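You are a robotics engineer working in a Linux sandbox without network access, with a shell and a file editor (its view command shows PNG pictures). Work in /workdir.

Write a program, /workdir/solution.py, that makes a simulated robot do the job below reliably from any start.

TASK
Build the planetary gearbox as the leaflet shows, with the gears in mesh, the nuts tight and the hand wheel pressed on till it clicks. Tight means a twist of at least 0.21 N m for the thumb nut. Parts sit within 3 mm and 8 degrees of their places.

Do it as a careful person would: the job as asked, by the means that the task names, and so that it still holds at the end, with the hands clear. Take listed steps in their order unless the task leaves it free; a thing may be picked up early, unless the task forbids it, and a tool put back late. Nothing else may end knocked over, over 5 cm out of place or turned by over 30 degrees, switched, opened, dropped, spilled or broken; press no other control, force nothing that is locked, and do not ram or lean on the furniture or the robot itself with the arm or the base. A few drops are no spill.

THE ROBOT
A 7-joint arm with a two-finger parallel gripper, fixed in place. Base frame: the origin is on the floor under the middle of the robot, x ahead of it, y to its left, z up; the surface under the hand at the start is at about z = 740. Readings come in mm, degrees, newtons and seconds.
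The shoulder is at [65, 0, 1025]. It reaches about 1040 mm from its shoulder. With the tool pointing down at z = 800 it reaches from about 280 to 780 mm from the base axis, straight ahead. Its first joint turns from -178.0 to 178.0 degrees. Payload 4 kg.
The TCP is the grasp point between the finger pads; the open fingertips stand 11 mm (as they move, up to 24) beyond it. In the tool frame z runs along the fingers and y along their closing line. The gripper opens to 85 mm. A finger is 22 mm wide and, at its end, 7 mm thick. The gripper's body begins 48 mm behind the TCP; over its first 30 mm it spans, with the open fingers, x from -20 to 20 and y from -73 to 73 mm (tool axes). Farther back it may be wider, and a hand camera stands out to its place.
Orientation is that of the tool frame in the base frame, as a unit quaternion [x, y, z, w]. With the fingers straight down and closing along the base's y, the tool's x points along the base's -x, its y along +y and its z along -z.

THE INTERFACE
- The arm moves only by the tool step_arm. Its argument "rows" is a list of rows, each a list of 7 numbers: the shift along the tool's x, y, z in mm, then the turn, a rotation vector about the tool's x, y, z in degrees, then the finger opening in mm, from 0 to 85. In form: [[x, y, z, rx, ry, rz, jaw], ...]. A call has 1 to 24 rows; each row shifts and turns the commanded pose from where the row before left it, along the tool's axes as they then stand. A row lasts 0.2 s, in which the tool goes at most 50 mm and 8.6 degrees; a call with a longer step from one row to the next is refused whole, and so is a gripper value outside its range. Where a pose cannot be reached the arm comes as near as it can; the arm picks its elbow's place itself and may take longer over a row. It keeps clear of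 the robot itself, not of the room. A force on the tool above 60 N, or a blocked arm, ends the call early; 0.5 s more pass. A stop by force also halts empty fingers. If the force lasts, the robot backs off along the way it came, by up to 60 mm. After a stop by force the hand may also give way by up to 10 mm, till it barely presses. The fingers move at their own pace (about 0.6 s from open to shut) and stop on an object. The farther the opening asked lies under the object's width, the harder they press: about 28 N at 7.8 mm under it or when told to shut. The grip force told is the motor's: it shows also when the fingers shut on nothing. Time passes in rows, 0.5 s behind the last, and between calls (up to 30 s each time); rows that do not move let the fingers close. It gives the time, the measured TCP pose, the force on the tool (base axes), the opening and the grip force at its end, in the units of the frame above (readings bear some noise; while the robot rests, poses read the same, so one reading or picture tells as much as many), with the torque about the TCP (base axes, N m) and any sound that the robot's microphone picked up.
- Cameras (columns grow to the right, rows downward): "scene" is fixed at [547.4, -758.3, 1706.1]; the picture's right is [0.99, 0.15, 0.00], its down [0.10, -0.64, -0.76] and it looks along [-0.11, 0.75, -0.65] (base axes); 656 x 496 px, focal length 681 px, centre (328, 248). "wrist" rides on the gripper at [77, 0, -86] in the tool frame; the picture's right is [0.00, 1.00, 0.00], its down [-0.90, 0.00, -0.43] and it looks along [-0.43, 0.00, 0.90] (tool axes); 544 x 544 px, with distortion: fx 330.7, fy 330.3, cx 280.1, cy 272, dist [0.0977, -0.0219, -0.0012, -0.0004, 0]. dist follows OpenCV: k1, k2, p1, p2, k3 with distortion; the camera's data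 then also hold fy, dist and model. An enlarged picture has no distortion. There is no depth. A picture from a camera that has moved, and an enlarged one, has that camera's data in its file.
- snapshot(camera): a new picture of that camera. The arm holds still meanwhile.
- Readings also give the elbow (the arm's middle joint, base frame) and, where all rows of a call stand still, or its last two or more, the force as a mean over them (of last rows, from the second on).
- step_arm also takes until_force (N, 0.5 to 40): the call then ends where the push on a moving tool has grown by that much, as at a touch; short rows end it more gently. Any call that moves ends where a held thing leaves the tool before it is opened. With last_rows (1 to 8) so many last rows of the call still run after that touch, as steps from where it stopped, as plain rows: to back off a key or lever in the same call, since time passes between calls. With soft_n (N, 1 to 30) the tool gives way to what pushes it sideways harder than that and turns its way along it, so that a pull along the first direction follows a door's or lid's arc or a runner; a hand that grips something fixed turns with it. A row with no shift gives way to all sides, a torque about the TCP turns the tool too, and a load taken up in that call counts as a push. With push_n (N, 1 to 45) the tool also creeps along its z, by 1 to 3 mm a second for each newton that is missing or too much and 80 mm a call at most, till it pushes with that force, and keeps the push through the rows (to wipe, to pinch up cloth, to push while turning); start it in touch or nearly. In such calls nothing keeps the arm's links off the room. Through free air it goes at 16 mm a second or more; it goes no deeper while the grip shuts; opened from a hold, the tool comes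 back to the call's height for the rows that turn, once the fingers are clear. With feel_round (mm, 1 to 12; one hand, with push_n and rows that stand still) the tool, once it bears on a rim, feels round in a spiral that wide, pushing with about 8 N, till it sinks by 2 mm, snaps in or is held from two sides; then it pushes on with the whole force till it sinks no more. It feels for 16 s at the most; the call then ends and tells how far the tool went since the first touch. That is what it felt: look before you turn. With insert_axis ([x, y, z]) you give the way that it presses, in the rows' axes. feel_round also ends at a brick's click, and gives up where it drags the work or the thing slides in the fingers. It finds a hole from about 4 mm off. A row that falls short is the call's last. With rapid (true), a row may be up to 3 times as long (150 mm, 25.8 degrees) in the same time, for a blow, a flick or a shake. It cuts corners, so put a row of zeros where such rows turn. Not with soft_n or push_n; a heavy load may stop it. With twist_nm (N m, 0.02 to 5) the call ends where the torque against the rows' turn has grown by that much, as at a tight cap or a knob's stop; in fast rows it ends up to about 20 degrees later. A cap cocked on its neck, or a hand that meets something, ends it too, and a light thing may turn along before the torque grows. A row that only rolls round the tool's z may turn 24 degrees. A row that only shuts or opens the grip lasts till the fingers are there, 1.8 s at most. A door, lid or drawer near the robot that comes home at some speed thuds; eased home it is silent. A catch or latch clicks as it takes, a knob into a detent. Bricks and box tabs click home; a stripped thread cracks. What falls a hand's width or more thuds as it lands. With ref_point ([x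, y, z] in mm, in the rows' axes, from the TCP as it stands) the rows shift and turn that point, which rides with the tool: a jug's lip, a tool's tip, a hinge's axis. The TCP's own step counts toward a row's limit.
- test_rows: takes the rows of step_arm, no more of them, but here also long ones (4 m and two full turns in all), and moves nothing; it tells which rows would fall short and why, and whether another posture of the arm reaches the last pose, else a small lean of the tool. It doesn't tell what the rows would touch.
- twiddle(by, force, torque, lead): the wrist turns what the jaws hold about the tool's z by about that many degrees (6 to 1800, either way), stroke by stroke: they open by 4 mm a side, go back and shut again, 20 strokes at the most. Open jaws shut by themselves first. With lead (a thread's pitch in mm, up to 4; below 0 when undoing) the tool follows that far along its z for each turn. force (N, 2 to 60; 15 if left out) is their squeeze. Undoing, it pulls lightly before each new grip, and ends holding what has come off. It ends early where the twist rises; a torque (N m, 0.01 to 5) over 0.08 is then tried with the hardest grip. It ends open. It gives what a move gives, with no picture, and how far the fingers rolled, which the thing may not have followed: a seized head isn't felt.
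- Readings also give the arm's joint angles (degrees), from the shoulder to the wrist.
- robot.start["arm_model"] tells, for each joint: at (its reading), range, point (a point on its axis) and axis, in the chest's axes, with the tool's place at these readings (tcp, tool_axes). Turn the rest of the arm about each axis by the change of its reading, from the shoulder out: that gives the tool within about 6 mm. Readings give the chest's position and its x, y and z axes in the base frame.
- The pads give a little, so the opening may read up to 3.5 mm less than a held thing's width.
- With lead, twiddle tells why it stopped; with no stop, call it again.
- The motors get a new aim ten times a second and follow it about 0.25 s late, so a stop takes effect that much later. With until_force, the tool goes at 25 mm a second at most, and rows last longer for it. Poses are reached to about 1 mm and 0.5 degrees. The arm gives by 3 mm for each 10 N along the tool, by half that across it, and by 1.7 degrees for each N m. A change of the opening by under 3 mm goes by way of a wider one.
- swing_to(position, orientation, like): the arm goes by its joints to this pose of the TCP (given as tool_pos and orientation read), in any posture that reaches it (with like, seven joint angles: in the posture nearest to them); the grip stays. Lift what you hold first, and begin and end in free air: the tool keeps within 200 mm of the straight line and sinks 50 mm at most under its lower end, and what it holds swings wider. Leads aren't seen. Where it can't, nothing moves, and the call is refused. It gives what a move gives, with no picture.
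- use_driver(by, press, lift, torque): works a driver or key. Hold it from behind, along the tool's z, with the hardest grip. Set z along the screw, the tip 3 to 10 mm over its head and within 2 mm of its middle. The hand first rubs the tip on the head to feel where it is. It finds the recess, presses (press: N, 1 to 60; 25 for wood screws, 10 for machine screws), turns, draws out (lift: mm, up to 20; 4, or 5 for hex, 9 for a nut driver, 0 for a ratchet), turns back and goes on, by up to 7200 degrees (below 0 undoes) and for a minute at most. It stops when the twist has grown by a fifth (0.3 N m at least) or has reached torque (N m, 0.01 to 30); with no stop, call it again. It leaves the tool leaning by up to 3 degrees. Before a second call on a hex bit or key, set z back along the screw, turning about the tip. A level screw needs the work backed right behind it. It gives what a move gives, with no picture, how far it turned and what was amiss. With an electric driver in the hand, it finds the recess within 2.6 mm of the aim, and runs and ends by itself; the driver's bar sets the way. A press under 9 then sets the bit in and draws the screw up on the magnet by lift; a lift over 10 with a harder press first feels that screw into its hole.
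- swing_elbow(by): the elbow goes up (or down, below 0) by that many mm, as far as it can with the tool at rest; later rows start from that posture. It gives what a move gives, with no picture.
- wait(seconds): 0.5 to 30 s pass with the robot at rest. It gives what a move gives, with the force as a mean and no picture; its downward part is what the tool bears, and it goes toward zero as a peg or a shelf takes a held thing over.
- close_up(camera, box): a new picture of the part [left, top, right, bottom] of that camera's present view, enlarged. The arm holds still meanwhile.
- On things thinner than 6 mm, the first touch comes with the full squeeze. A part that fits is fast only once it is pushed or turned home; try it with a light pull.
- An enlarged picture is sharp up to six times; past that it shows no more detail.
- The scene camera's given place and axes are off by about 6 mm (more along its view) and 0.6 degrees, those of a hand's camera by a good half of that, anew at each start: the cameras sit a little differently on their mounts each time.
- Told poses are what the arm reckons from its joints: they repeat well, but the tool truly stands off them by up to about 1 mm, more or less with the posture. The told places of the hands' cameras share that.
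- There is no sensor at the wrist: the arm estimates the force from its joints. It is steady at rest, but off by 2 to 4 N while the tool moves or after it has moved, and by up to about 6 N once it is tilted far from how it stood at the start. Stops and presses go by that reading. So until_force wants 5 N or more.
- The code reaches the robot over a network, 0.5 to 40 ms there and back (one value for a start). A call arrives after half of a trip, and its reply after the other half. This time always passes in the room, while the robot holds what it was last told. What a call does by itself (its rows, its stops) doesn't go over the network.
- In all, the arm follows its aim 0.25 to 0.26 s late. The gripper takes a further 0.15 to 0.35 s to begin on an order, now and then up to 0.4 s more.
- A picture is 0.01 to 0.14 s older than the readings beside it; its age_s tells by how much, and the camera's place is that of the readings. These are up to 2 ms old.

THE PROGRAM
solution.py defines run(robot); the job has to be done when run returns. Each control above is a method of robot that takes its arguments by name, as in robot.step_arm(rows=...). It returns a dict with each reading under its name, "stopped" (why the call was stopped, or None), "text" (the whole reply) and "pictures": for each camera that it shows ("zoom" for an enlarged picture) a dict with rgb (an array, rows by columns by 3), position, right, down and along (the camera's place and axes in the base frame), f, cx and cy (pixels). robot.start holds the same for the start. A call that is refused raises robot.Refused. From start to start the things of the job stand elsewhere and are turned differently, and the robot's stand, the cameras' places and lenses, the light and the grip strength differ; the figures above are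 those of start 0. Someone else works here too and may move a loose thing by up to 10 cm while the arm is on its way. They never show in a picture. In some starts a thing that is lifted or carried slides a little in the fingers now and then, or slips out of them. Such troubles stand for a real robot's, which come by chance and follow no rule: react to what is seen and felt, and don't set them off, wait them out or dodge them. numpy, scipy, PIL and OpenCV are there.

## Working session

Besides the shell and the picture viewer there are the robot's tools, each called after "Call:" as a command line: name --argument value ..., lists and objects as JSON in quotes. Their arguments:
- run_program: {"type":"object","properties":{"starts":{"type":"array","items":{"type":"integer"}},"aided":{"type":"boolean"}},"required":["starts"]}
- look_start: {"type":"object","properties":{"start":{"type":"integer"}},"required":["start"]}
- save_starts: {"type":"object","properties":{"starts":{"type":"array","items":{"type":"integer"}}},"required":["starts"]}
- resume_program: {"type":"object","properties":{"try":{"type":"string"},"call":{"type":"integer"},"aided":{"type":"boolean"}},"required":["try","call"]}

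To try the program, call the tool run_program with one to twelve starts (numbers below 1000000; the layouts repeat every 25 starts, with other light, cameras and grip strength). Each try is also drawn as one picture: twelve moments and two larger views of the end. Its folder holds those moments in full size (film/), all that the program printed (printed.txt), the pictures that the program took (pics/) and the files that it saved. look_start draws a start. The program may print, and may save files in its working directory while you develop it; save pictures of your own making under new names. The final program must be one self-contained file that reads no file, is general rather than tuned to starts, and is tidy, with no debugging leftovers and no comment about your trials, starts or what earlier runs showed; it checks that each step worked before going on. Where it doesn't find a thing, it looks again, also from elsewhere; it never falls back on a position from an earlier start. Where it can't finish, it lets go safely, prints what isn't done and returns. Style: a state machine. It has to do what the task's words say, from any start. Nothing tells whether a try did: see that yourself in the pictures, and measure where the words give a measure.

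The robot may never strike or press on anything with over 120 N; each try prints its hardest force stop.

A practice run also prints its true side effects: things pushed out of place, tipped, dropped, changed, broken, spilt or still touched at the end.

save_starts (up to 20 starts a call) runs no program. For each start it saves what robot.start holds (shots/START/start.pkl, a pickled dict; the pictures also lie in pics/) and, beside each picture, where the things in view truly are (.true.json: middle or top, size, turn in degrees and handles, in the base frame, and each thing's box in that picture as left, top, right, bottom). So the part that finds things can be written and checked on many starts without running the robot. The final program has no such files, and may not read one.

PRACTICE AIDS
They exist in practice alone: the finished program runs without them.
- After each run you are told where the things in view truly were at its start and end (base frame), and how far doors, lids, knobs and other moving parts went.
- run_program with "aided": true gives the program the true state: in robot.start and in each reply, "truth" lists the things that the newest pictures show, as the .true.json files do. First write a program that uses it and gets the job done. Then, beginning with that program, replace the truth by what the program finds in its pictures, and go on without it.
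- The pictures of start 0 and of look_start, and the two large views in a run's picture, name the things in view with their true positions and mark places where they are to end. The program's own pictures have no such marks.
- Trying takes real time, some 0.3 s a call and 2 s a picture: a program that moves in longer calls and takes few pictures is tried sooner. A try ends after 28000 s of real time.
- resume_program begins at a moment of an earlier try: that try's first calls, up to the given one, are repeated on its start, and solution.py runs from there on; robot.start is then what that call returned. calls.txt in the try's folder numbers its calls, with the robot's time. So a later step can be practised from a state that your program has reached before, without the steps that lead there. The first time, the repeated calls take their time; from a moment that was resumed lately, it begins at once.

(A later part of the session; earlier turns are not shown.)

```bash
cd /workdir && cat src/80_job.py
```

```text
# ---------------------------------------------------------------- the job


class Job:
    """The state machine. Each state is a method that returns the next one, or None at the end.

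    The plain round for a part is choose, locate, grasp, carry, aim, insert, release, check, accept.
    A nut has screw and tighten in place of release, and the hand wheel has press."""

    def __init__(self, robot):
        self.robot = robot
        self.arm = Arm(robot)
        self.eye = Eye(robot, self.arm)
        scene = View(robot.start["pictures"]["scene"])
        self.middle = scene.ground(scene.centre, TABLE)[0]
        self.steps = leaflet_steps()
        self.step = self.steps[0]
        self.bench = self.pilot = None
        self.thing = self.grip = self.load = self.target = self.last_seen = None
        self.overviews, self.inspected, self.leads, self.trims, self.doubts = [], [], [], [], []
        self.surveys = self.setbacks = self.jams = 0

    def run(self):
        state = self.survey
        while state is not None:
            state = self.advance(state)
        self.finish()

    def advance(self, state):
        try:
            return state()
        except Slipped as trouble:
            self.last_seen = apply(self.arm.T, self.load.middle())
            return self.setback(trouble, self.open_hand)
        except (Blocked, self.robot.Refused, ValueError, cv2.error) as trouble:
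            return self.setback(trouble, self.back_off)

    def setback(self, why, then):
        """Counts a hitch in the present step and goes on, or gives up after too many."""
        print(f"{self.step.part.name}: {why}")
        self.setbacks += 1
        if self.pilot is not None:
            self.pilot.variety = 6.0 * max(0, self.setbacks - 3)
        return then if self.setbacks < 16 else None

    # ------------------------------------------------------------ looking for parts

    def home(self):
        """Puts the arm high over the table with the elbow up and the wrist unwound."""
        arm = self.arm
        radius, azimuth, z, *turn = arm.coordinates(arm.aim)
        heights = (max(z, TABLE + 160), TABLE + 390)
        drawn_in = [arm.stance(min(radius, 520), azimuth, height, *turn) for height in heights]
        arm.move(raised(arm.aim, max(0, TABLE + 130 - z)), *drawn_in, step=45)
        azimuth = arm.bearing(self.middle)[1]
        T = arm.stance(440, azimuth, TABLE + 390)
        arm.control("swing_to", position=T[:3, 3].tolist(), like=[azimuth, 15, 0, 75, 0, 90, 0],
                    orientation=Rotation.from_matrix(T[:3, :3]).as_quat().tolist())

    def untangle(self):
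        _, _, swivel, _, forearm, wrist, _ = self.arm.reply["joint angles"]
        if abs(swivel) > 85 or abs(forearm) > 100 or wrist < 0:
            self.home()

    def survey(self):
        """Looks over the whole table, from other places each time."""
        arm, views = self.arm, []
        self.home()
        azimuth = arm.bearing(self.middle)[1] + (0, 11, -11)[self.surveys % 3]
        inner = (560, 500, 620)[self.surveys % 3]
        self.surveys += 1
        for radius, lean, offsets in ((inner, 8, (-45, -15, 15, 45)), (740, 27, (48, 24, 0, -24, -48))):
            for offset in offsets:
                arm.move(arm.stance(radius, azimuth + offset, TABLE + 340, lean=lean), jaw=85, step=45)
                views.append(self.eye.look())
        arm.move(arm.stance(520, azimuth - 40, TABLE + 300), step=45)
        self.overviews, self.inspected = views, []
        return self.calibrate if self.bench is None else self.take_stock

    def calibrate(self):
        """Measures the plate and how the camera sits on the hand, from pictures all round the plate."""
        tint = table_tint(self.overviews)
        plan = Plan(self.overviews, tint, self.middle)
        if plan.plate() is None:
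            return self.setback("base plate not found", self.survey)
        bench, views = Bench(plan, tint, plan.plate()), []
        pilot = Pilot(self.arm, self.eye, bench)
        radius, azimuth = self.arm.bearing(bench.plate[:3, 3])
        for roll, back, height in ((-110, 15, 150), (-55, 70, 175), (0, 15, 135), (55, 70, 175), (110, 15, 150)):
            pilot.travel(self.arm.stance(radius, azimuth, TABLE + height, roll) @ pose(-back))
            views.append(self.eye.close_up(apply(bench.plate, PLATE.skin)))
        turns = [bench.plate @ pose(z=z, yaw=quarter + yaw)
                 for z in (-6, 0, 6) for quarter in range(0, 360, 90) for yaw in range(-3, 4)]
        rough, _ = search(views[2], PLATE, turns, 15, 1.2)
        mount, bench.plate, quality = hand_eye(views, PLATE, placed(rough, bench.plate[:3, 3]))
        if quality < 0.65:
            return self.setback("base plate not recognised", self.survey)
        self.eye.mount, self.bench, self.pilot = mount, bench, pilot
        return self.take_stock

    def take_stock(self):
        self.bench.loose = []
        for view in self.overviews:
            view.T = view.told @ self.eye.mount
            self.bench.update(view)
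        return self.inspect

    def inspect(self):
        """Takes a nearer look at whatever the survey could not make out."""
        strangers = [stranger for view in self.overviews for stranger in self.bench.strangers(view)]
        spots = [spot for _, spot in strangers if all(np.linalg.norm(spot - done) > 50 for done in self.inspected)]
        if not spots or len(self.inspected) > 8:
            self.leads = strangers
            return self.choose
        self.inspected.append(spots[0])
        self.pilot.travel(self.pilot.lookout(spots[0], 300))
        self.bench.update(self.eye.look())
        return self.inspect

    def open_steps(self):
        """The steps that are left for the present kind of part."""
        return [step for step in self.steps if step.part is self.step.part and not step.done]

    def stock(self):
        """The loose things for those steps; of a surplus, the least certain are left out."""
        things = [thing for thing in self.bench.loose if thing.part is self.step.part]
        return sorted(things, key=lambda thing: -thing.quality)[:len(self.open_steps())]

    def take_up(self, step):
        self.step, self.target = step, self.bench.plate @ step.seat

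    def choose(self):
        """Takes up the next kind of part, and pairs parts with seats so that the ways are short."""
        if all(step.done for step in self.steps):
            return None
        if self.step.done or self.target is None:
            self.take_up(next(step for step in self.steps if not step.done))
        steps, things = self.open_steps(), self.stock()
        if not things:
            self.leads += self.bench.nooks(self.step.part.paint, self.target[:3, 3])
            return self.seek
        ways = np.array([[apart(thing.T, self.bench.plate @ step.seat) - 2000 * min(thing.quality, 0.4)
                          for thing in things] for step in steps])
        step, thing = min(zip(*linear_sum_assignment(ways)), key=lambda pair: ways[pair])
        self.take_up(steps[step])
        self.thing = things[thing]
        return self.locate

    def measure(self, thing, reach):
        """Fits a loose thing in a close-up and gives the fit's quality."""
        shape, middle = thing.part.shape, thing.middle()
        view, others = self.eye.close_up(thing.points()), self.bench.built()
        turns = np.arange(-6, 6.1, 1.5) if shape.period or not thing.standing() else [0]
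        T, _ = search(view, shape, [pose(*middle, yaw) @ pose(*-middle) @ thing.T for yaw in turns], reach, 0.4, others)
        thing.T, thing.quality = refine([view], shape, T, reaches=(0.8, 0.5, 0.3), others=others)
        return thing.quality

    def mislaid(self, thing, why):
        """Strikes a thing off the list, to look for it anew."""
        self.bench.loose = [other for other in self.bench.loose if other is not thing]
        self.last_seen = thing.middle()
        return self.setback(why, self.survey if self.setbacks == 7 else self.look_round)

    def locate(self):
        """Looks at the chosen part from nearby; it may have been moved since it was seen."""
        old = self.thing
        self.untangle()
        self.pilot.travel(self.pilot.lookout(old.middle(), 200 + old.part.shape.radius * 0.8))
        seen = [thing for thing in self.bench.update(self.eye.look()) if thing.part is old.part]
        self.thing = min(seen, key=lambda thing: apart(thing.T, old.T), default=old)
        if old in self.bench.loose:
            self.thing = old
        elif self.thing is old:
            return self.mislaid(old, "no longer where it was")
        if self.measure(self.thing, 4) < (0.68 if old.part is NUT else 0.5):
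            self.bench.loose.remove(self.thing)
            self.leads.insert(0, (old.part.paint, self.thing.middle()))
            return self.setback("not seen standing there", self.seek)
        return self.grasp

    def look_round(self):
        """Looks for a part round the place where it was last known to be."""
        bench, part, spot = self.bench, self.step.part, self.last_seen
        self.untangle()
        self.pilot.travel(self.pilot.lookout(np.r_[spot[:2], TABLE], 330))
        view, known = self.eye.look(), [thing.T for thing in bench.loose]
        for thing in bench.update(view):
            if thing.part is part and all(apart(thing.T, T) > 8 for T in known):
                self.thing = thing
                return self.locate
        self.leads = sorted(bench.strangers(view), key=lambda lead: np.linalg.norm(lead[1] - spot))
        self.leads.append((part.paint, spot))
        if bench.off_plate(spot) < 60:
            self.leads += bench.nooks(part.paint, spot)
        return self.seek

    def seek(self):
        """Searches at the next lead for the wanted part, in whatever pose it may have come to rest."""
        bench, part, views = self.bench, self.step.part, []
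        spot = next((spot for paint, spot in self.leads if paint == part.paint), None)
        if spot is None and len(self.stock()) == len(self.open_steps()):
            return self.choose
        if spot is None:
            self.setbacks += 3
            return self.setback("not in sight", self.survey)
        self.leads = [lead for lead in self.leads if lead[0] != part.paint or math.dist(lead[1][:2], spot[:2]) > 25]
        spot = np.r_[spot[:2], TABLE + (30 if bench.off_plate(spot) < 0 else 10)]
        for side in (-90, 0, 90):
            self.pilot.travel(self.pilot.lookout(spot, 230 + part.shape.size / 2, side))
            views.append(self.eye.close_up(spot + SIDES * (55 + part.shape.size)))
        if part in GEARING and bench.off_plate(spot) < -55:
            self.creep(views[1])
        others = bench.built() + [thing.body() for thing in bench.loose]
        thing = find_fallen(views, [bench.traces(view, part.paint) for view in views], part, spot, 65, others)
        if not bench.credible(thing):
            return self.seek
        self.thing = thing
        self.take_up(min(self.open_steps(), key=lambda step: apart(bench.plate @ step.seat, thing.T)))
        if self.seated(thing) and (self.step.fastened or part not in (NUT, WHEEL)):
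            return self.accept
        bench.loose.append(thing)
        return self.grasp

    # ------------------------------------------------------------ handling

    def grasp(self):
        arm, thing = self.arm, self.thing
        grip = self.grip = self.pilot.grip(thing)
        if grip is None:
            return self.mislaid(thing, "no room for the fingers")
        gap = thing.points()[:, 2].max() + 14 - Hand(grip.opening).lowest(thing.T @ grip.tool)
        self.pilot.travel(raised(thing.T @ grip.tool, gap), grip.opening)
        if self.measure(thing, 3) < (0.42 if thing.standing() else 0.28):
            return self.mislaid(thing, "not under the hand")
        goal = thing.T @ grip.tool
        arm.glide(raised(goal, gap - 8))
        if arm.move(goal, step=5, until_force=8) and arm.T[2, 3] > goal[2, 3] + 2:
            return self.mislaid(thing, "the fingers met something")
        if not arm.pinch(grip.width):
            arm.set_jaw(grip.opening)
            return self.mislaid(thing, "not between the fingers")
        self.bench.loose.remove(thing)
        self.load, self.trims = Thing(thing.part, inv(grip.tool)), []
        if self.threaded(thing) and grip.fits:
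            self.match_turn(self.target)
            return self.insert
        arm.move(raised(arm.aim, 12), step=6)
        return self.carry if grip.fits else self.set_down

    def look_at_load(self):
        """Measures how the load sits in the fingers; says whether it could."""
        view = self.eye.close_up(apply(self.arm.T, self.load.points()), margin=24)
        load = find_held(view, paints(view, self.bench.tint)[self.load.part.paint], self.load)
        if load.quality > 0.55:
            self.load = load
        return load.quality > 0.55

    def let_go(self):
        self.arm.set_jaw(self.grip.width + 9)
        self.arm.move(raised(self.arm.aim, 30), step=10)

    def set_down(self):
        """Puts the load on the table, as nearly upright as the grip allows, to take it anew."""
        arm = self.arm
        place = self.pilot.free_place(self.load, self.grip.rest)
        if place is None:
            return self.setback("no free place on the table", None)
        self.pilot.carry(place @ inv(self.load.T), self.load)
        if self.look_at_load():
            arm.glide(raised(place, 36) @ inv(self.load.T), step=15)
        arm.feel(place[2, 3] - (arm.aim @ self.load.T)[2, 3] - 5, 7, step=2)
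        self.thing = Thing(self.load.part, place)
        self.let_go()
        self.setbacks += 1
        if self.grip.tilt > 45:
            self.leads.insert(0, (self.load.part.paint, self.thing.middle()))
            return self.seek
        self.thing.T = pose(*self.thing.middle()[:2], TABLE, yaw_of(place))
        self.bench.loose.append(self.thing)
        return self.locate

    def open_hand(self):
        """Opens the fingers after they have lost their load."""
        self.let_go()
        return self.look_round

    def back_off(self):
        """Frees the hand after a move that did not go as planned."""
        self.arm.move(raised(self.arm.aim, 40), step=10)
        if self.arm.held:
            return self.set_down
        self.home()
        return self.survey if self.bench is None else self.choose

    # ------------------------------------------------------------ fitting

    def carry(self):
        """Brings the load over its seat."""
        target = self.pilot.fitting_pose(self.target, self.load)
        if target is None:
            return self.setback("no room for the hand at its seat", self.set_down)
        self.target = target
        self.pilot.carry(target @ inv(self.load.T), self.load)
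        return self.aim

    def refit(self, view, thing, guesses, reach, sigma, others=()):
        """Measures a part on the plate anew; says whether it could."""
        shape, others = thing.part.shape, [*self.bench.built(but=thing), *others]
        T, _ = search(view, shape, guesses, reach, 0.4, others)
        T, quality = refine([view], shape, T, sigma, reaches=(0.8, 0.5, 0.3), others=others)
        if quality > 0.48:
            thing.T = T
        return quality > 0.48

    def creep(self, view, others=()):
        """How far the carrier, which is free to turn, has come round from where the leaflet has it."""
        carrier = self.bench.fitted[0]
        guesses = [carrier.T @ pose(yaw=yaw) for yaw in range(-60, 60)]
        self.refit(view, carrier, guesses, 0.4, (0.4, 0.4, 0, 0, 0, 3), others)
        return wrap(yaw_of(inv(self.bench.plate) @ carrier.T), 120)

    def geared(self, seat, turn):
        """Where a seat of the present part gets to when the carrier turns by so many degrees."""
        plate, (orbit, spin) = self.bench.plate, GEARING.get(self.step.part, (0, 0))
        return plate @ pose(yaw=orbit * turn) @ inv(plate) @ seat @ pose(yaw=spin * turn)

    def likely_seats(self):
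        """The poses that the present seat may have crept to since it was seen."""
        turns = np.arange(-20, 20.1, 0.5) if self.step.part in GEARING else [0]
        return [self.geared(self.target, turn) for turn in turns]

    def find_seat(self):
        """The present seat as the camera sees it from here, then its way back if the carrier has crept round."""
        bench, step = self.bench, self.step
        view = self.eye.close_up(apply(bench.plate, PLATE.skin))
        held = [(step.part.shape, view.tool @ self.load.T)]
        plate, quality = refine([view], PLATE, bench.plate, (1, 1, 0.7, 0, 0, 0.2), others=bench.built()[1:] + held)
        if quality > 0.5:
            for thing in bench.fitted:
                thing.T = plate @ inv(bench.plate) @ thing.T
            bench.plate = plate
        if step.part not in GEARING:
            return [bench.plate @ step.seat]
        carrier = bench.fitted[0]
        creep = self.creep(self.eye.close_up(carrier.points(), margin=30), held)
        play = pose(*(carrier.T - bench.plate)[:2, 3] * (step.part is not SUN))
        turns = np.linspace(creep, 0, 2 + int(abs(creep) / 5)) if abs(creep) > 1.4 else [creep]
        return [play @ self.geared(bench.plate @ step.seat, turn) for turn in turns]

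    def match_turn(self, seat):
        """Aims at that one of the seat's like poses which is nearest to how the load is turned."""
        turn, period = yaw_of(inv(seat) @ self.arm.aim @ self.load.T), self.step.part.shape.period
        self.target = seat @ pose(yaw=round(turn / period) * period if period else turn)

    def aim(self):
        """Sees load and seat from the same place, so that the arm's own errors drop out, and lines them up."""
        arm, depth = self.arm, self.step.depth
        if not self.look_at_load():
            return self.setback("not recognised in the fingers", self.set_down)
        if self.step.part is NUT and (np.hypot(*self.load.T[:2, 3]) > 1.8 or tilt_of(DOWN @ self.load.T) > 3):
            return self.setback("off the middle of the fingers", self.set_down)
        seat, *way_back = self.find_seat()
        self.match_turn(seat)
        self.trims = [T @ inv(seat) for T in way_back]
        goal = self.target @ inv(self.load.T)
        if self.pilot.fitting_room(goal, self.load) == 0:
            return self.setback("has shifted in the fingers", self.carry)
        arm.glide(raised(goal, max(self.height(), depth + 12)), raised(goal, depth + 10), step=15)
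        return self.insert

    def height(self):
        """How far the load stands above its seat."""
        return float((self.arm.T @ self.load.T)[2, 3] - self.target[2, 3])

    def insert(self):
        """Lowers the load by feel onto its seat; a nut only to its thread, and the wheel to its shaft."""
        arm, step = self.arm, self.step
        special = {NUT: (step.depth - 3.5, self.screw), WHEEL: (step.depth + 2, self.press)}
        low_enough, then = special.get(step.part, (2, self.release))
        arm.move(raised(self.target, -2) @ inv(self.load.T), step=2.5, until_force=9, free=False)
        for force in (12, 15):
            if low_enough < self.height() < step.depth - 2:
                arm.feel(-self.height() - 2, force)
        if self.height() < low_enough:
            return then
        arm.move(raised(arm.aim, max(5, step.depth + 10 - self.height())), step=5, free=False)
        self.jams += 1
        return self.setback("stuck above its seat", self.carry if self.jams % 2 else self.set_down)

    def release(self):
        """Eases off the seated part, leads the carrier back with it if that has crept round, and lets go."""
        arm = self.arm
        arm.move(raised(arm.aim, 1.5), free=False)
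        if self.trims:
            arm.move(*(raised(trim @ arm.aim, 0.5) for trim in self.trims), step=1, until_force=8, free=False)
            carrier = self.bench.fitted[0]
            self.target, carrier.T = self.trims[-1] @ self.target, placed(self.bench.plate, carrier.T[:3, 3])
        self.let_go()
        return self.check

    def screw(self):
        """Runs the nut down its stud; one that went tight before without seating is first backed off."""
        if self.step.fastened:
            self.arm.screw(-540, 2.5 * TIGHT)
            self.step.fastened = False
        if any(self.arm.screw(900, 0.15) for _ in range(4)):
            return self.tighten
        self.let_go()
        return self.check

    def tighten(self):
        """Wrings the nut until it is amply tight, or for long enough that the pads only slide.

        A twist may have eased by the time it is read, so the highest two count."""
        twists, felt = [0.0], 0.0
        while felt < 1.4 * TIGHT and len(twists) < (22 if felt > 1.2 * TIGHT else 45):
            twists.append(self.arm.wring(self.grip.width))
            felt = sorted(twists)[-2]
        if felt < TIGHT / 2:
            return self.setback("still turns freely", self.screw)
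        if felt < TIGHT:
            self.doubts.append(f"a thumb nut took only {felt:.2f} N m")
        self.step.fastened = True
        self.let_go()
        return self.check

    def press(self):
        """Pushes the wheel with the shut fingertips, harder each time, until it clicks."""
        arm = self.arm
        top = self.target[2, 3] + self.height() + WHEEL.shape.height
        self.let_go()
        upright = arm.stance(*arm.coordinates(arm.aim)[:4])
        arm.glide(placed(upright, [*self.target[:2, 3], top + fingertip(8) + 8]), jaw=8)
        arm.set_jaw(8, free=True)
        for force in (10, 14, 20, 28, 38):
            arm.feel(-20, force, step=1.0)
            arm.rest()
            self.step.fastened = "snap" in arm.heard or "click" in arm.heard
            if self.step.fastened:
                break
        arm.move(raised(arm.aim, 30), step=10)
        return self.check

    def threaded(self, thing):
        """Whether a thing is on the pin or stud of the present seat, at whatever height."""
        offset = inv(min(self.likely_seats(), key=lambda seat: apart(seat, thing.T))) @ thing.T
        x, y, z = offset[:3, 3]
        astride = thing.part not in (RING, BRIDGE) or abs(wrap(yaw_of(offset), thing.part.shape.period)) < 2
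        return astride and math.hypot(x, y) < 2.6 and tilt_of(offset) < 7 and -2.6 < z < self.step.depth

    def seated(self, thing):
        return self.threaded(thing) and abs(thing.T[2, 3] - self.target[2, 3]) < 2.6

    def check(self):
        """Looks whether the part sits on its seat."""
        arm, part = self.arm, self.step.part
        self.thing = Thing(part, self.target)
        arm.move(self.pilot.above(arm.aim))
        arm.move(arm.aim @ pose(-20), jaw=85)
        view = self.eye.close_up(self.thing.points())
        if not self.refit(view, self.thing, self.likely_seats(), 2, (1, 1, 2, 0, 0, 3)) or not self.seated(self.thing):
            return self.mislaid(self.thing, "not seen on its seat")
        if part in (NUT, WHEEL) and not self.step.fastened:
            return self.mislaid(self.thing, "not fast")
        return self.accept

    def accept(self):
        self.bench.fitted.append(self.thing)
        self.step.done, self.arm.heard = True, ""
        self.setbacks = self.jams = self.pilot.variety = 0
        return self.choose

    def finish(self):
        """Puts down whatever is still held, takes the hand away and reports."""
        if self.arm.held:
            self.advance(self.set_down)
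        self.advance(self.withdraw)
        left = [step.part.name for step in self.steps if not step.done] + self.doubts
        print("not done: " + ", ".join(left) if left else "the gearbox is built")

    def withdraw(self):
        arm = self.arm
        if arm.held:
            arm.feel(TABLE - arm.aim[2, 3], 6)
            self.let_go()
        radius, azimuth, z, *turn = arm.coordinates(arm.aim)
        arm.move(raised(arm.aim, max(0, TABLE + 130 - z)), arm.stance(min(radius, 480), azimuth, TABLE + 260, *turn))


def run(robot):
    Job(robot).run()
```

```bash
cd /workdir && cat src/60_arm.py && ./lg.sh 034 470 530
```

```text
# ---------------------------------------------------------------- the arm


class Slipped(Exception):
    """The fingers have lost what they held."""


class Blocked(Exception):
    """The arm did not get where it was sent."""


class Arm:
    """Moves the tool through poses in the base frame.

    Rows act on the commanded pose, which no reading gives and round which the tool strays a little;
    a Kalman filter keeps track of it."""

    NOISE = np.diag([0.45] * 3 + [0.2] * 3) ** 2
    ROLL = 136.0

    def __init__(self, robot):
        self.robot = robot
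        model, chest = robot.start["arm_model"], np.array(robot.start["chest position"])
        joints = np.array(model["point"])
        self.shoulder = chest + [joints[0, 0], joints[0, 1], joints[1, 2]]
        self.upper_arm, self.forearm = np.linalg.norm(joints[[3, 5]] - joints[[1, 3]], axis=1)
        self.hand = np.linalg.norm(np.array(model["tcp"]) - joints[5])
        self.wrist_limit = model["range"][5][1]
        self.held, self.heard = 0.0, ""
        self.read(robot.start)
        self.jaw = min(85.0, self.width)
        self.forget_aim()

    def read(self, reply):
        self.reply = reply
        self.T = np.eye(4)
        self.T[:3, :3] = Rotation.from_quat(reply["orientation"]).as_matrix()
        self.T[:3, 3] = reply["tool_pos"]
        self.width = reply["width"]
        self.heard += "".join(line for line in reply["text"].splitlines() if line.startswith("heard"))
        self.at_rest = False
        if self.width < self.held - 6:
            self.held = 0.0
            self.forget_aim()
            raise Slipped("slipped from the fingers")
        return reply

    def forget_aim(self):
        self.aim, self.doubt = self.T.copy(), self.NOISE * 9

    def track_aim(self, aim, free):
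        aim = twist(untwist(aim))
        x, y, z = np.radians(aim[:3, 3] - self.aim[:3, 3])
        carry = np.eye(6)
        carry[:3, 3:] = [[0, z, -y], [-z, 0, x], [y, -x, 0]]
        self.aim, self.doubt = aim, carry @ self.doubt @ carry.T + self.NOISE * 0.02
        if free:
            turn = Rotation.from_matrix(self.T[:3, :3] @ aim[:3, :3].T).as_rotvec(degrees=True)
            miss = np.r_[self.T[:3, 3] - aim[:3, 3], turn]
            weighed = np.linalg.solve(self.doubt + self.NOISE, miss)
            if miss @ weighed > 40:
                self.forget_aim()
                return
            fix = twist(self.doubt @ weighed)
            self.aim = placed(fix @ aim, aim[:3, 3] + fix[:3, 3])
            self.doubt = self.doubt - self.doubt @ np.linalg.solve(self.doubt + self.NOISE, self.doubt)

    def control(self, name, **arguments):
        """Any control after which the commanded pose is not known."""
        reply = self.read(getattr(self.robot, name)(**arguments))
        self.forget_aim()
        return reply

    def unwind(self, before):
        """Rolls the open fingers until the wrist has room for a turn by so many degrees."""
        wound = self.reply["joint angles"][6] - math.copysign(min(abs(before), 150) / 2, before)
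        if self.reply["finger_force"] < 2 and abs(wound) > 60:
            self.move(self.aim @ pose(yaw=wound / 2), self.aim @ pose(yaw=wound))

    def screw(self, by, torque):
        """Turns a nut, which leaves the fingers open. Says whether the twist rose to the torque."""
        self.unwind(by)
        self.held = 0.0
        reply = self.control("twiddle", by=by, torque=torque, lead=math.copysign(THREAD_PITCH, by))
        self.jaw = self.width
        return "torque asked for" in (reply["stopped"] or "")

    def wring(self, width):
        """Turns a seated nut a little farther with the hardest grip, and gives the twist that this took.

        The torque reading drifts, so the twist is taken as its fall when the fingers open."""
        self.unwind(6)
        self.set_jaw(0)
        self.move(self.aim @ pose(yaw=6), free=False)
        twisted = self.reply["torque"]
        self.move(self.aim, jaw=width + 8, free=False)
        return float(np.subtract(self.reply["torque"], twisted) @ self.T[:3, 2])

    def move(self, *poses, jaw=None, step=30.0, free=True, **options):
        """Goes through the poses in straight lines. Returns why it was stopped, or None."""
        self.jaw = self.jaw if jaw is None else float(jaw)
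        way = [self.aim]
        for goal in poses:
            start, change = way[-1], untwist(inv(way[-1]) @ goal)
            count = math.ceil(max(np.linalg.norm(change[:3]) / step, np.linalg.norm(change[3:]) / 8.0, 1e-6))
            way += [blend(start, goal, (k + 1) / count) for k in range(count)]
        for first in range(0, len(way) - 1, 24):
            leg = way[first:first + 25]
            rows = [[*map(float, untwist(inv(a) @ b)), self.jaw] for a, b in zip(leg, leg[1:])]
            stopped = self.read(self.robot.step_arm(rows=rows, **options))["stopped"]
            if stopped and "on the row's line" in stopped and len(poses) == 1:
                line = unit(leg[-1][:3, 3] - leg[0][:3, 3])
                self.track_aim(pose(*line * (line @ (self.T[:3, 3] - self.aim[:3, 3]))) @ self.aim, False)
                return stopped
            if stopped or "push_n" in options or "soft_n" in options:
                self.forget_aim()
                return stopped
            self.track_aim(self.aim @ inv(leg[0]) @ leg[-1], free)
        return None

    def glide(self, *poses, **options):
        """A move through free air, which has to arrive."""
        stopped = self.move(*poses, **options)
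        if stopped or np.abs(untwist(inv(self.T) @ poses[-1])).max() > 4:
            raise Blocked(stopped or "the arm fell short")

    def feel(self, dz, force, step=2.5):
        """Goes straight up or down until the force has grown by so much; says whether it has."""
        return self.move(raised(self.aim, dz), step=step, until_force=force, free=False) is not None

    def set_jaw(self, opening, free=False):
        self.held = 0.0
        self.move(self.aim, self.aim, jaw=opening, free=free)

    def pinch(self, width):
        """Shuts the fingers hard on a thing of this width; says whether it is between them."""
        self.set_jaw(max(0.0, width - 10))
        self.held = width if -4.5 < self.width - width < 3 else 0.0
        return self.held > 0

    def rest(self):
        """Lets the last creep of a move die away."""
        if not self.at_rest:
            self.read(self.robot.wait(seconds=0.7))
            self.at_rest = True

    def bearing(self, position):
        """Distance and direction of a position, seen from the arm's foot."""
        x, y = np.asarray(position)[:2] - self.shoulder[:2]
        return math.hypot(x, y), math.degrees(math.atan2(y, x))

    def stance(self, radius, azimuth, z, roll=0.0, lean=0.0, cant=0.0):
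        """Tool pose from polar coordinates. With no roll the camera is on the far side; lean tips outward."""
        return (pose(*self.shoulder[:2], 0, azimuth) @ twist([radius, 0, z, cant, -lean, 0])
                @ pose(yaw=roll) @ DOWN)

    def coordinates(self, T):
        """The inverse of stance."""
        radius, azimuth = self.bearing(T[:3, 3])
        local = pose(yaw=-azimuth) @ T @ DOWN
        tip = unit(np.cross([0, 0, 1], local[:3, 2])) * tilt_of(local)
        return np.array([radius, azimuth, T[2, 3], yaw_of(twist([0, 0, 0, *-tip]) @ local), -tip[1], tip[0]])

    def strain(self, T):
        """How far a pose asks too much of the arm's length or of its wrist; 0 if it is within reach."""
        way = T[:3, 3] - self.hand * T[:3, 2] - self.shoulder
        span, full = float(np.linalg.norm(way)), self.upper_arm + self.forearm
        if not 0.37 * full < span < 0.984 * full:
            return max(0.37 * full - span, span - 0.984 * full) + 1
        droop = math.acos((self.forearm ** 2 + span ** 2 - self.upper_arm ** 2) / (2 * self.forearm * span))
        pitch = math.asin(way[2] / span) - droop
        forearm = np.r_[unit(way[:2]) * math.cos(pitch), math.sin(pitch)]
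        bend = math.degrees(math.acos(np.clip(forearm @ T[:3, 2], -1, 1)))
        return max(0.0, bend + 8 - self.wrist_limit, abs(self.coordinates(T)[3]) - self.ROLL)


class Eye:
    """The wrist camera."""

    def __init__(self, robot, arm):
        self.robot, self.arm = robot, arm
        self.lens = View(robot.start["pictures"]["wrist"])
        self.told, self.count = inv(arm.T) @ self.lens.told, 1
        self.mount = np.eye(4)

    def view(self, picture):
        view = View(picture, self.mount)
        self.count += 1
        if self.count < 16:
            self.told = blend(self.told, inv(self.arm.T) @ view.told, 1 / self.count)
        view.tool = view.told @ inv(self.told)
        view.blockers = [(Hand(self.arm.width), view.tool)]
        return view

    def look(self):
        self.arm.rest()
        return self.view(self.robot.snapshot(camera="wrist")["pictures"]["wrist"])

    def close_up(self, points, margin=12):
        """An enlarged picture of as many of the points as the camera sees."""
        self.arm.rest()
        size = self.lens.size
        pixels = np.clip(self.lens.project(points, self.arm.T @ self.told @ self.mount), 0, size)
        low, high = pixels.min(0), pixels.max(0)
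        half = int(np.clip((high - low).max() / 2 + margin, size.min() / 10, size.min() / 2 - 1))
        middle = np.clip((low + high) / 2, half, size - half).astype(int)
        box = [*(middle - half).tolist(), *(middle + half).tolist()]
        return self.view(self.robot.close_up(camera="wrist", box=box)["pictures"]["zoom"])

[470] mv2 [399.6, 329.4, 834.4] F [-1.5, -2.8, -0.3] w 27.2 42.5 
[471] mv1 [399.6, 329.5, 834.4] F [-0.5, -0.8, -0.1] w 27.2 42.8 
[472] mv1 [399.6, 329.6, 834.4] F [1.8, -1.0, -1.1] w 35.3 0.0 
[472] WRING (27.5,) 0.418
[473] mv2 [399.6, 329.5, 834.4] F [2.5, 0.7, -1.5] w 27.2 43.0 
[474] mv1 [399.6, 329.6, 834.4] F [0.1, 0.0, 0.3] w 27.2 42.0 
[475] mv1 [399.6, 329.6, 834.4] F [-1.6, -1.9, 0.3] w 35.3 0.1 
[475] WRING (27.5,) 0.457
[476] mv2 [399.6, 329.6, 834.4] F [-1.5, -1.8, 0.4] w 36.4 0.1 
[477] mv3 [400.0, 329.6, 865.0] F [0.0, -0.1, -0.6] w 36.4 0.0 
[477] STATE check (15, 'thumb nut') real 503
[478] mv1 [399.8, 329.5, 867.1] F [0.1, -1.1, -1.7] w 36.4 0.0 
[479] mv1 [380.4, 326.3, 867.5] F [0.8, -0.8, -0.7] w 85.1 0.1 
[481] fit refit thumb nut q=0.90 [400.5 330.3 807.01] yaw 24.60 tilt 0.00 d [ 0.36 0.03 0.59 0. 0. -0.2 ]
[481] STATE accept (15, 'thumb nut') real 505
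[481] seated [ 0.22 0.1 0.59 0. 0. 159.72]
[481] STATE choose (15, 'thumb nut') real 505
[481] STATE locate (14, 'thumb nut') real 505
[482] mv12 [595.2, 59.3, 869.2] F [-0.9, 1.0, -1.5] w 85.1 0.0 
[485] fit measure thumb nut q=0.92 [632.25 65.46 740. ] yaw -0.81 tilt 0.00 d [0.03 0.08 0. 0. 0. 0.15]
[485] STATE grasp (14, 'thumb nut') real 508
[486] mv5 [633.0, 65.5, 790.9] F [0.9, 1.1, 0.3] w 44.0 0.0 
[488] fit measure thumb nut q=0.91 [631.99 65.43 740. ] yaw 0.68 tilt 0.00 d [-0.27 -0.04 0. 0. 0. 1.49]
[489] mv1 [631.5, 64.9, 781.7] F [0.3, -0.4, 0.0] w 44.0 0.1 
[490] mv3 {uf: 8} [631.5, 65.4, 767.0] F [0.3, -1.4, -0.5] w 44.0 0.0 
[491] mv2 [631.5, 65.4, 766.9] F [1.3, -0.6, -1.3] w 28.0 37.6 
[492] mv3 [631.8, 65.9, 779.1] F [0.5, 0.0, -0.6] w 28.0 38.0 
[492] STATE carry (14, 'thumb nut') real 511
[493] mv24 [585.8, 254.3, 806.4] F [1.3, -2.0, -0.1] w 28.0 37.6 
[494] mv16 [523.8, 363.1, 864.7] F [0.1, -0.6, -2.7] w 27.2 35.4 
[494] STATE aim (14, 'thumb nut') real 516
[496] held thumb nut q=0.94 [ 0.44 -0.3 -1.06] [ 0.87 0.47 -0.05]
[497] fit find_seat plate q=0.93 [452.99 382.82 739.84] yaw 44.81 tilt 0.00 d [ 0.03 0.07 -0.09 0. 0. -0.07]
[498] mv2 [523.7, 363.3, 856.7] F [1.0, -1.0, -0.6] w 27.2 35.6 
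[498] STATE insert (14, 'thumb nut') real 520
[498] load [ 0.44 -0.3 25.88 0.87 0.47 -0. ] target [ 0. 0. 0. 0. 0. 170.15]
[499] mv11 {uf: 9} [524.5, 363.4, 845.2] F [0.6, 0.0, -0.8] w 27.2 35.4 stopped in row 9: TOUCH
[500] mv3 [524.4, 363.1, 856.0] F [1.7, -1.3, -0.3] w 27.2 34.7 
[500] PRINT thumb nut: stuck above its seat
[500] STATE carry (14, 'thumb nut') real 521
[501] mv4 [525.0, 363.7, 863.6] F [0.0, -0.2, -2.7] w 27.2 35.2 
[501] STATE aim (14, 'thumb nut') real 523
[503] held thumb nut q=0.93 [ 0.25 -0.02 -0.26] [ 0.13 0.23 -0.05]
[504] fit find_seat plate q=0.94 [452.84 382.74 740.15] yaw 44.85 tilt 0.00 d [-0.16 0.05 0.31 0. 0. 0.04]
[505] mv2 [524.1, 363.8, 857.1] F [-1.1, -0.3, -0.8] w 27.2 36.2 
[505] STATE insert (14, 'thumb nut') real 526
[505] load [ 0.7 -0.32 25.62 1. 0.7 -0.01] target [ 0. 0. 0. -0. -0. -179.81]
[506] mv11 {uf: 9} [524.3, 363.4, 845.3] F [-0.3, -2.3, 0.7] w 27.2 34.9 stopped in row 9: TOUCH
[507] mv3 [524.6, 363.4, 856.9] F [-1.1, -1.6, -1.6] w 27.2 35.3 
[507] PRINT thumb nut: stuck above its seat
[507] STATE set_down (14, 'thumb nut') real 527
[508] mv10 [589.3, 282.6, 805.3] F [1.0, 1.4, -0.6] w 27.2 35.8 
[510] held thumb nut q=0.96 [ 0.11 -0.01 -0.11] [-0.03 0.23 0.19]
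[511] mv1 [589.6, 282.5, 801.4] F [-0.5, 0.6, -2.6] w 27.2 35.9 
[512] mv21 {uf: 7} [590.8, 282.8, 766.4] F [0.4, -0.1, -0.2] w 27.2 35.8 stopped in row 21: TOUCH
[513] mv2 [590.9, 282.9, 766.3] F [0.1, -0.1, -1.8] w 36.4 0.1 
[514] mv4 [590.9, 282.5, 796.6] F [-0.5, -0.5, -1.1] w 36.4 0.1 
[514] STATE locate (14, 'thumb nut') real 533
[515] mv2 [590.5, 282.1, 867.4] F [0.2, -0.1, -2.1] w 36.4 0.0 
[516] mv20 [559.4, 266.5, 867.2] F [0.4, -2.1, 0.0] w 85.1 0.0 
[519] fit measure thumb nut q=0.91 [591.48 283.89 740. ] yaw 1.32 tilt 0.00 d [ 0.03 -0. 0. 0. 0. 1.53]
[519] STATE grasp (14, 'thumb nut') real 536
[520] mv4 [591.7, 284.1, 789.3] F [-0.5, 0.3, 0.9] w 43.1 0.1 
[522] fit measure thumb nut q=0.94 [591.04 283.77 740. ] yaw 1.85 tilt 0.00 d [-0.05 -0.11 0. 0. 0. 0.54]
[523] mv1 [591.6, 284.3, 781.6] F [-1.4, 0.5, 0.0] w 43.1 0.0 
[524] mv4 {uf: 8} [591.4, 284.2, 766.3] F [-0.3, -2.1, -0.5] w 43.1 0.1 
[525] mv2 [591.4, 284.2, 766.2] F [0.8, -1.2, -0.3] w 27.2 36.7 
[526] mv3 [591.2, 283.9, 778.6] F [-1.3, 0.2, -1.9] w 27.2 37.7 
[526] STATE carry (14, 'thumb nut') real 540
[527] mv21 [524.6, 363.7, 865.3] F [-0.5, -1.6, -2.5] w 27.2 37.1 
[527] STATE aim (14, 'thumb nut') real 543
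[529] held thumb nut q=0.93 [-0.98 -0.25 -1.81] [ 0.09 -0.28 -0.15]
[530] fit find_seat plate q=0.92 [452.84 382.77 739.98] yaw 44.82 tilt 0.00 d [ 0.02 0.02 -0.17 0. 0. -0.03]
```

```bash
cd /workdir && cat src/25_parts.py | sed -n 1,219p; cat build.sh lg.sh; ls dev runs | head -150
```

```text
# ---------------------------------------------------------------- the gearbox (mm; heights above the table)

TABLE = 740.0
PLATE_TOP, CARRIER_SEAT, GEAR_SEAT, STUD_TOP = 10.0, 12.3, 21.5, 81.0
STUD_CIRCLE, PIN_CIRCLE = 74.0, 36.0
STUDS, PINS = (60, 300, 180), (0, 120, 240)
THREAD_PITCH, TIGHT = 1.25, 0.21


def plate_shape():
    shape = Shape(104, 360, spacing=1.5)
    shape.slab(around([[99.8, 99.8]], 4), 0, PLATE_TOP - 0.2, foot=False)
    for at in around([[87, 87]], 4):
        shape.disc(5.8, PLATE_TOP, PLATE_TOP + 0.9, at, foot=False)
    for at in polar(STUD_CIRCLE, STUDS):
        shape.disc(9, PLATE_TOP, GEAR_SEAT, at)
        shape.disc(3.95, GEAR_SEAT, STUD_TOP, at, bevel=(1, 1.5), foot=False)
    shape.disc(12.2, PLATE_TOP, CARRIER_SEAT - 0.6)
    shape.disc(3.95, CARRIER_SEAT, 34, bevel=(1.2, 1.5), foot=False)
    return shape.finish()


def carrier_shape():
    shape = Shape(47, 120)
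    shape.slab(star(18, 11, PIN_CIRCLE), 0, 9)
    for at in polar(PIN_CIRCLE, PINS):
        shape.disc(4, 9, 38, at, bevel=(1.5, 1.5), foot=False)
    shape.bore(4.25, 9)
    return shape.finish()


def bridge_shape():
    shape = Shape(85, 120, spacing=1.0)
    shape.slab(star(18, 11, STUD_CIRCLE), 0, 9)
    for at in polar(STUD_CIRCLE, PINS):
        shape.bore(4.35, 9, at)
    shape.bore(7.5, 9)
    return shape.finish()


def ring_shape():
    """Its lugs lie at 0, 120 and 240 degrees, each in line with a gap between two teeth."""
    shape = Shape(85, 120, spacing=1.0)
    shape.slab(star(66, 11, STUD_CIRCLE), 0, 16)
    for at in polar(STUD_CIRCLE, PINS):
        shape.bore(4.3, 16, at)
    shape.paint(circle(53), 16, 0, cut=True)
    for root in around(polar(57.2, [-1.5, 1.5]), 36).reshape(36, 2, 2):
        shape.edge(root, 16, closed=False)
    return shape.finish()


def pinion():
    """Twelve teeth, one along x; their ends are pointed, so the full profile spans 3 to 13 mm."""
    shape = Shape(20.5, 30, spacing=0.6)
    flank = np.array([[14.4, 2.1], [16.5, 2.45], [18.5, 1.85], [20.45, 0.75]])
    teeth = around(np.r_[flank * (1, -1), flank[::-1]], 12)
    shape.slab(teeth, 3.1, 13.1, foot=False, top=False)
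    shape.slab(circle(14.6), 0, 16.2, foot=False, top=False)
    for tooth, z in itertools.product(teeth.reshape(12, -1, 2), (3.1, 13.1)):
        shape.edge(tooth, z, closed=False)
    for tip in teeth.reshape(12, -1, 2)[:, 3:5].reshape(-1, 2):
        shape.edge([[*tip, 3.1], [*tip, 13.1]], closed=False)
    for root, z in itertools.product(around(polar(14.6, [9, 21]), 12).reshape(12, 2, 2), (0, 16.2)):
        shape.edge(root, z, closed=False)
    return shape


def planet_shape():
    shape = pinion()
    shape.disc(11.5, 16.2, 29.8)
    shape.bore(7.33, 30, bevel=1.0)
    return shape.finish()


def sun_shape():
    shape = pinion()
    shape.disc(7, 16.2, 55.5, bevel=(1, 1), foot=False)
    shape.disc(5, 55.5, 67, bevel=(1.2, 1.2), foot=False)
    return shape.finish()


def tube_shape(radius, height, bore):
    shape = Shape(radius, spacing=0.4)
    shape.disc(radius, 0.4, height - 0.4)
    shape.bore(bore, height, bevel=0.9)
    return shape.finish()


def nut_shape():
    shape = Shape(14, spacing=0.5)
    shape.disc(7.95, 0.4, 3.9)
    shape.disc(13.65, 3.9, 13.8)
    shape.bore(4.3, 13.8, bevel=0.85)
    shape.knurl = around([[13.65, 0, 7], [13.65, 0, 11]], 72)
    return shape.finish()


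def wheel_shape():
    shape = Shape(19.5, spacing=0.6)
    shape.disc(19.25, 0, 19.3, bevel=(3.05, 3.1))
    return shape.finish()


class Pinch:
    """A line on a part for the pads to bear on. It runs up the z of a frame, along whose y they close."""

    def __init__(self, T, width, length):
        self.T, self.width, self.length = T, width, length

    def tool(self, lean, depth=9.0, rise=0.0):
        """Tool pose, leaning about the closing line, with the fingertips `depth` past the line and `rise` up it."""
        angle = math.radians(abs(lean))
        pivot = twist([0, 0, rise + depth * math.cos(angle) + 11 * math.sin(angle), 0, -lean, 0])
        return self.T @ pivot @ pose(z=fingertip(self.width) - depth) @ DOWN

    def holds(self, tool):
        """Whether enough of the line lies between the pads."""
        x, _, z = apply(inv(tool) @ self.T, np.outer(np.arange(0.5, self.length), [0, 0, 1])).T
        between = (np.abs(x) < 10.6) & (np.abs(z - fingertip(self.width) + 18) < 17.6)
        return between.sum() >= min(6, self.length - 4)


def all_round(z, width, length, every=15):
    return [Pinch(pose(z=z, yaw=yaw), width, length) for yaw in range(0, 360, every)]


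def end_to_end(height):
    return [Pinch(pose(z=height / 2, yaw=yaw) @ twist([0, 0, 0, side, 0, 0]) @ pose(z=-5.5), height, 12)
            for yaw in range(0, 360, 60) for side in (-90, 90)]


def across_arms(*radii):
    """On each of three arms, with the hub on the camera's side."""
    return [Pinch(pose(yaw=yaw) @ pose(radius, 0, 1.5, 180), 22, 7.5) for yaw in PINS for radius in radii]


def on_ring_wall(*teeth):
    """Over the teeth at these angles either side of each lug."""
    return [Pinch(pose(yaw=lug + way * tooth) @ pose(58.2, 0, 1.5, side), 15.5, 14)
            for lug, way, tooth, side in itertools.product(PINS, (-1, 1), teeth, (-90, 90))]


class Part:
    """A kind of part: its look, the pinches it can be fitted by, and makeshifts for getting it out of a corner."""

    def __init__(self, name, shape, paint, area, pinches, makeshifts=(), reversible=False):
        self.name, self.shape, self.paint, self.area = name, shape, paint, area
        self.pinches, self.makeshifts, self.reversible = pinches, makeshifts, reversible


PLATE = plate_shape()
OVER_TEETH = all_round(3, 41, 10, every=30)
CARRIER = Part("planet carrier", carrier_shape(), "red", (1200, 4500), across_arms(28), across_arms(38))
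BUSH = Part("planet bush", tube_shape(7, 30, 4.3), "gold", (50, 700), all_round(9, 14, 21), end_to_end(30), True)
RING = Part("ring gear", ring_shape(), "grey", (3500, 9500), on_ring_wall(25), on_ring_wall(45, 55), True)
PLANET = Part("planet gear", planet_shape(), "blue", (450, 2000), all_round(17.7, 23, 12), OVER_TEETH + end_to_end(30))
SUN = Part("sun gear", sun_shape(), "gold", (450, 1900), all_round(33, 14, 22), OVER_TEETH + all_round(19, 14, 22))
SPACER = Part("spacer", tube_shape(9, 20, 4.45), "green", (110, 750), all_round(3, 18, 17), end_to_end(20), True)
BRIDGE = Part("bearing bridge", bridge_shape(), "grey", (3000, 8500), across_arms(29), across_arms(48), True)
NUT = Part("thumb nut", nut_shape(), "grey", (220, 1000), all_round(3, 27.5, 11), end_to_end(14))
WHEEL = Part("hand wheel", wheel_shape(), "orange", (500, 2100), all_round(3, 38.5, 13), end_to_end(19.3))
PARTS = (RING, BRIDGE, CARRIER, SUN, PLANET, WHEEL, SPACER, BUSH, NUT)

# For each turn of the carrier: how often a part goes round the hub, and how often it spins besides.
GEARING = {BUSH: (1, -1), PLANET: (1, -3), SUN: (0, 4)}


# ---------------------------------------------------------------- the hand


def fingertip(opening):
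    """How far the fingertips stand beyond the TCP; the fingers swing on links."""
    return math.sqrt(57.5 ** 2 - (opening / 2 - 5.7) ** 2) - 33.0


class Hand:
    """Gripper, wrist and camera as boxes in the tool frame."""

    def __init__(self, opening):
        y, tip = opening / 2, fingertip(opening)
        finger = [(-11, 11, y, y + 7, tip - 38, tip), (-8, 8, y + 7, y + 13, tip - 40, tip - 7),
                  (-19.5, 19.5, y + 0.5, y + 16, tip - 72, tip - 37), (-14, 14, y, y + 31, tip - 58, tip - 44),
                  (-14, 14, y, y / 2 + 48, tip - 72, tip - 58)]
        body = [(-20, 20, -73, 73, -85, -48), (-46, 46, -46, 46, -330, -78), (-66, -38, -25, 25, -135, -78)]
        camera = [(40, 100, -25, 25, -125, -68), (40, 85, -46, 46, -190, -125)]
        mirrored = [(x0, x1, -y1, -y0, z0, z1) for x0, x1, y0, y1, z0, z1 in finger]
        boxes = np.array(finger + mirrored + body + camera, float)
        self.low, self.high = boxes[:, ::2], boxes[:, 1::2]
        self.in_view = 2 * len(finger) + 1
        self.prisms = [(np.array([[x0, y0], [x1, y0], [x1, y1], [x0, y1]]), z0, z1)
                       for x0, x1, y0, y1, z0, z1 in boxes[:self.in_view]]

    def hides(self, points, eye):
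        ray = (points - eye)[:, None]
        ray = np.where(np.abs(ray) < 1e-6, 1e-6, ray)
        low, high = (self.low[:self.in_view] - 0.4 - eye) / ray, (self.high[:self.in_view] + 0.4 - eye) / ray
        enter, leave = np.minimum(low, high).max(2), np.maximum(low, high).min(2)
        return ((enter < leave) & (enter < 1) & (leave > 0)).any(1)

    def clearance(self, tool, points):
        """Least distance from the hand at this pose to any of the points."""
        local = apply(inv(tool), points)
        local = local[(np.abs(local[:, :2]) < 140).all(1) & (local[:, 2] < 60), None]
        outside = np.maximum(np.maximum(self.low - local, local - self.high), 0)
        return float(np.sqrt((outside ** 2).sum(2).min(initial=40.0 ** 2)))

    def descent(self, tool, points):
        """Least distance to any of the points as the hand comes straight down to this pose."""
        room = math.inf
        for dz in (0, 12, 28, 50, 80):
            room = room and min(room, self.clearance(raised(tool, dz), points))
        return room

    def lowest(self, tool):
        down = tool[2, :3]
        return float(tool[2, 3] + np.minimum(self.low * down, self.high * down).sum(1).min())

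#!/bin/bash
# build.sh final | build.sh [resume.z] [extra.py...]
cd /workdir
if [ "$1" = final ]; then cat src/*.py > solution.py; exit; fi
cat src/*.py dev/hooks.py > solution.py
for a in "$@"; do
 case $a in *.z) python3 -c "print('RESUME=%r'%open('$a','rb').read())" >> solution.py;; *) cat $a >> solution.py;; esac
done
python3 -m py_compile solution.py
#!/bin/bash
# lg.sh RUNPREFIX from to
awk -F'[][]' -v a=$2 -v b=$3 '$2>=a && $2<=b' /workdir/runs/$1*/dev.log | grep -v "wait \['mean force[^']*'\]$" | sed -E "s/ M \[[^]]*\]//; s/ t=[0-9.]*//; s/mean force: \[[^]]*\]//; s/'until_force'/uf/; s/ +/ /g" | if [ -z "$4" ]; then sed -E 's/ q \[[^]]*\]//'; else cat; fi | cut -c1-260
dev:
base0.py
c1.py
c2.py
c3.py
d1.py
d2.py
e1.py
e2.py
e3.py
e4.py
e5.py
ed.py
fl.py
geo0.pkl
h1.py
h2.py
h3.py
hooks.py
lib.py
m1.py
m2.py
m3.pkl
m3.py
m4.py
n1.py
p1.py
p2.py
p3.py
p4.py
p5.py
p6.py
p7.py
p8.py
q1.py
q2.py
q3.py
q4.py
show.py
t.py
x1.py
x10.py
x11.py
x12.py
x2.py
x3.py
x4.py
x5.py
x6.py
x7.py
x8.py
x9.py

runs:
002_start0
003_start0
004_start0
005_start0
006_start26
006_start53
006_start85
008_start0
009_start0
010_start0
011_start0
012_start25
012_start26
012_start27
012_start28
012_start29
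012_start30
012_start31
012_start32
013_start25
013_start29
013_start30
013_start31
013_start32
013_start33
013_start34
013_start35
013_start36
013_start51
013_start52
013_start53
014_start30
014_start34
014_start35
014_start51
015_start50
015_start54
015_start55
015_start56
015_start57
015_start58
015_start59
015_start60
015_start61
015_start76
015_start77
015_start78
016_start100
016_start101
016_start102
016_start103
016_start104
016_start105
016_start106
016_start107
016_start108
016_start109
016_start110
016_start111
017_start111
018_start100
018_start101
018_start102
018_start103
018_start104
018_start105
018_start106
018_start107
018_start108
018_start109
018_start110
018_start111
019_start110
020_start110
021_start110
022_start110
023_start110
024_start106
025_start101
025_start125
025_start127
025_start128
025_start129
025_start130
025_start131
025_start132
025_start133
025_start134
025_start135
025_start136
026_start150
026_start151
026_start152
026_start153
026_start154
026_start155
```

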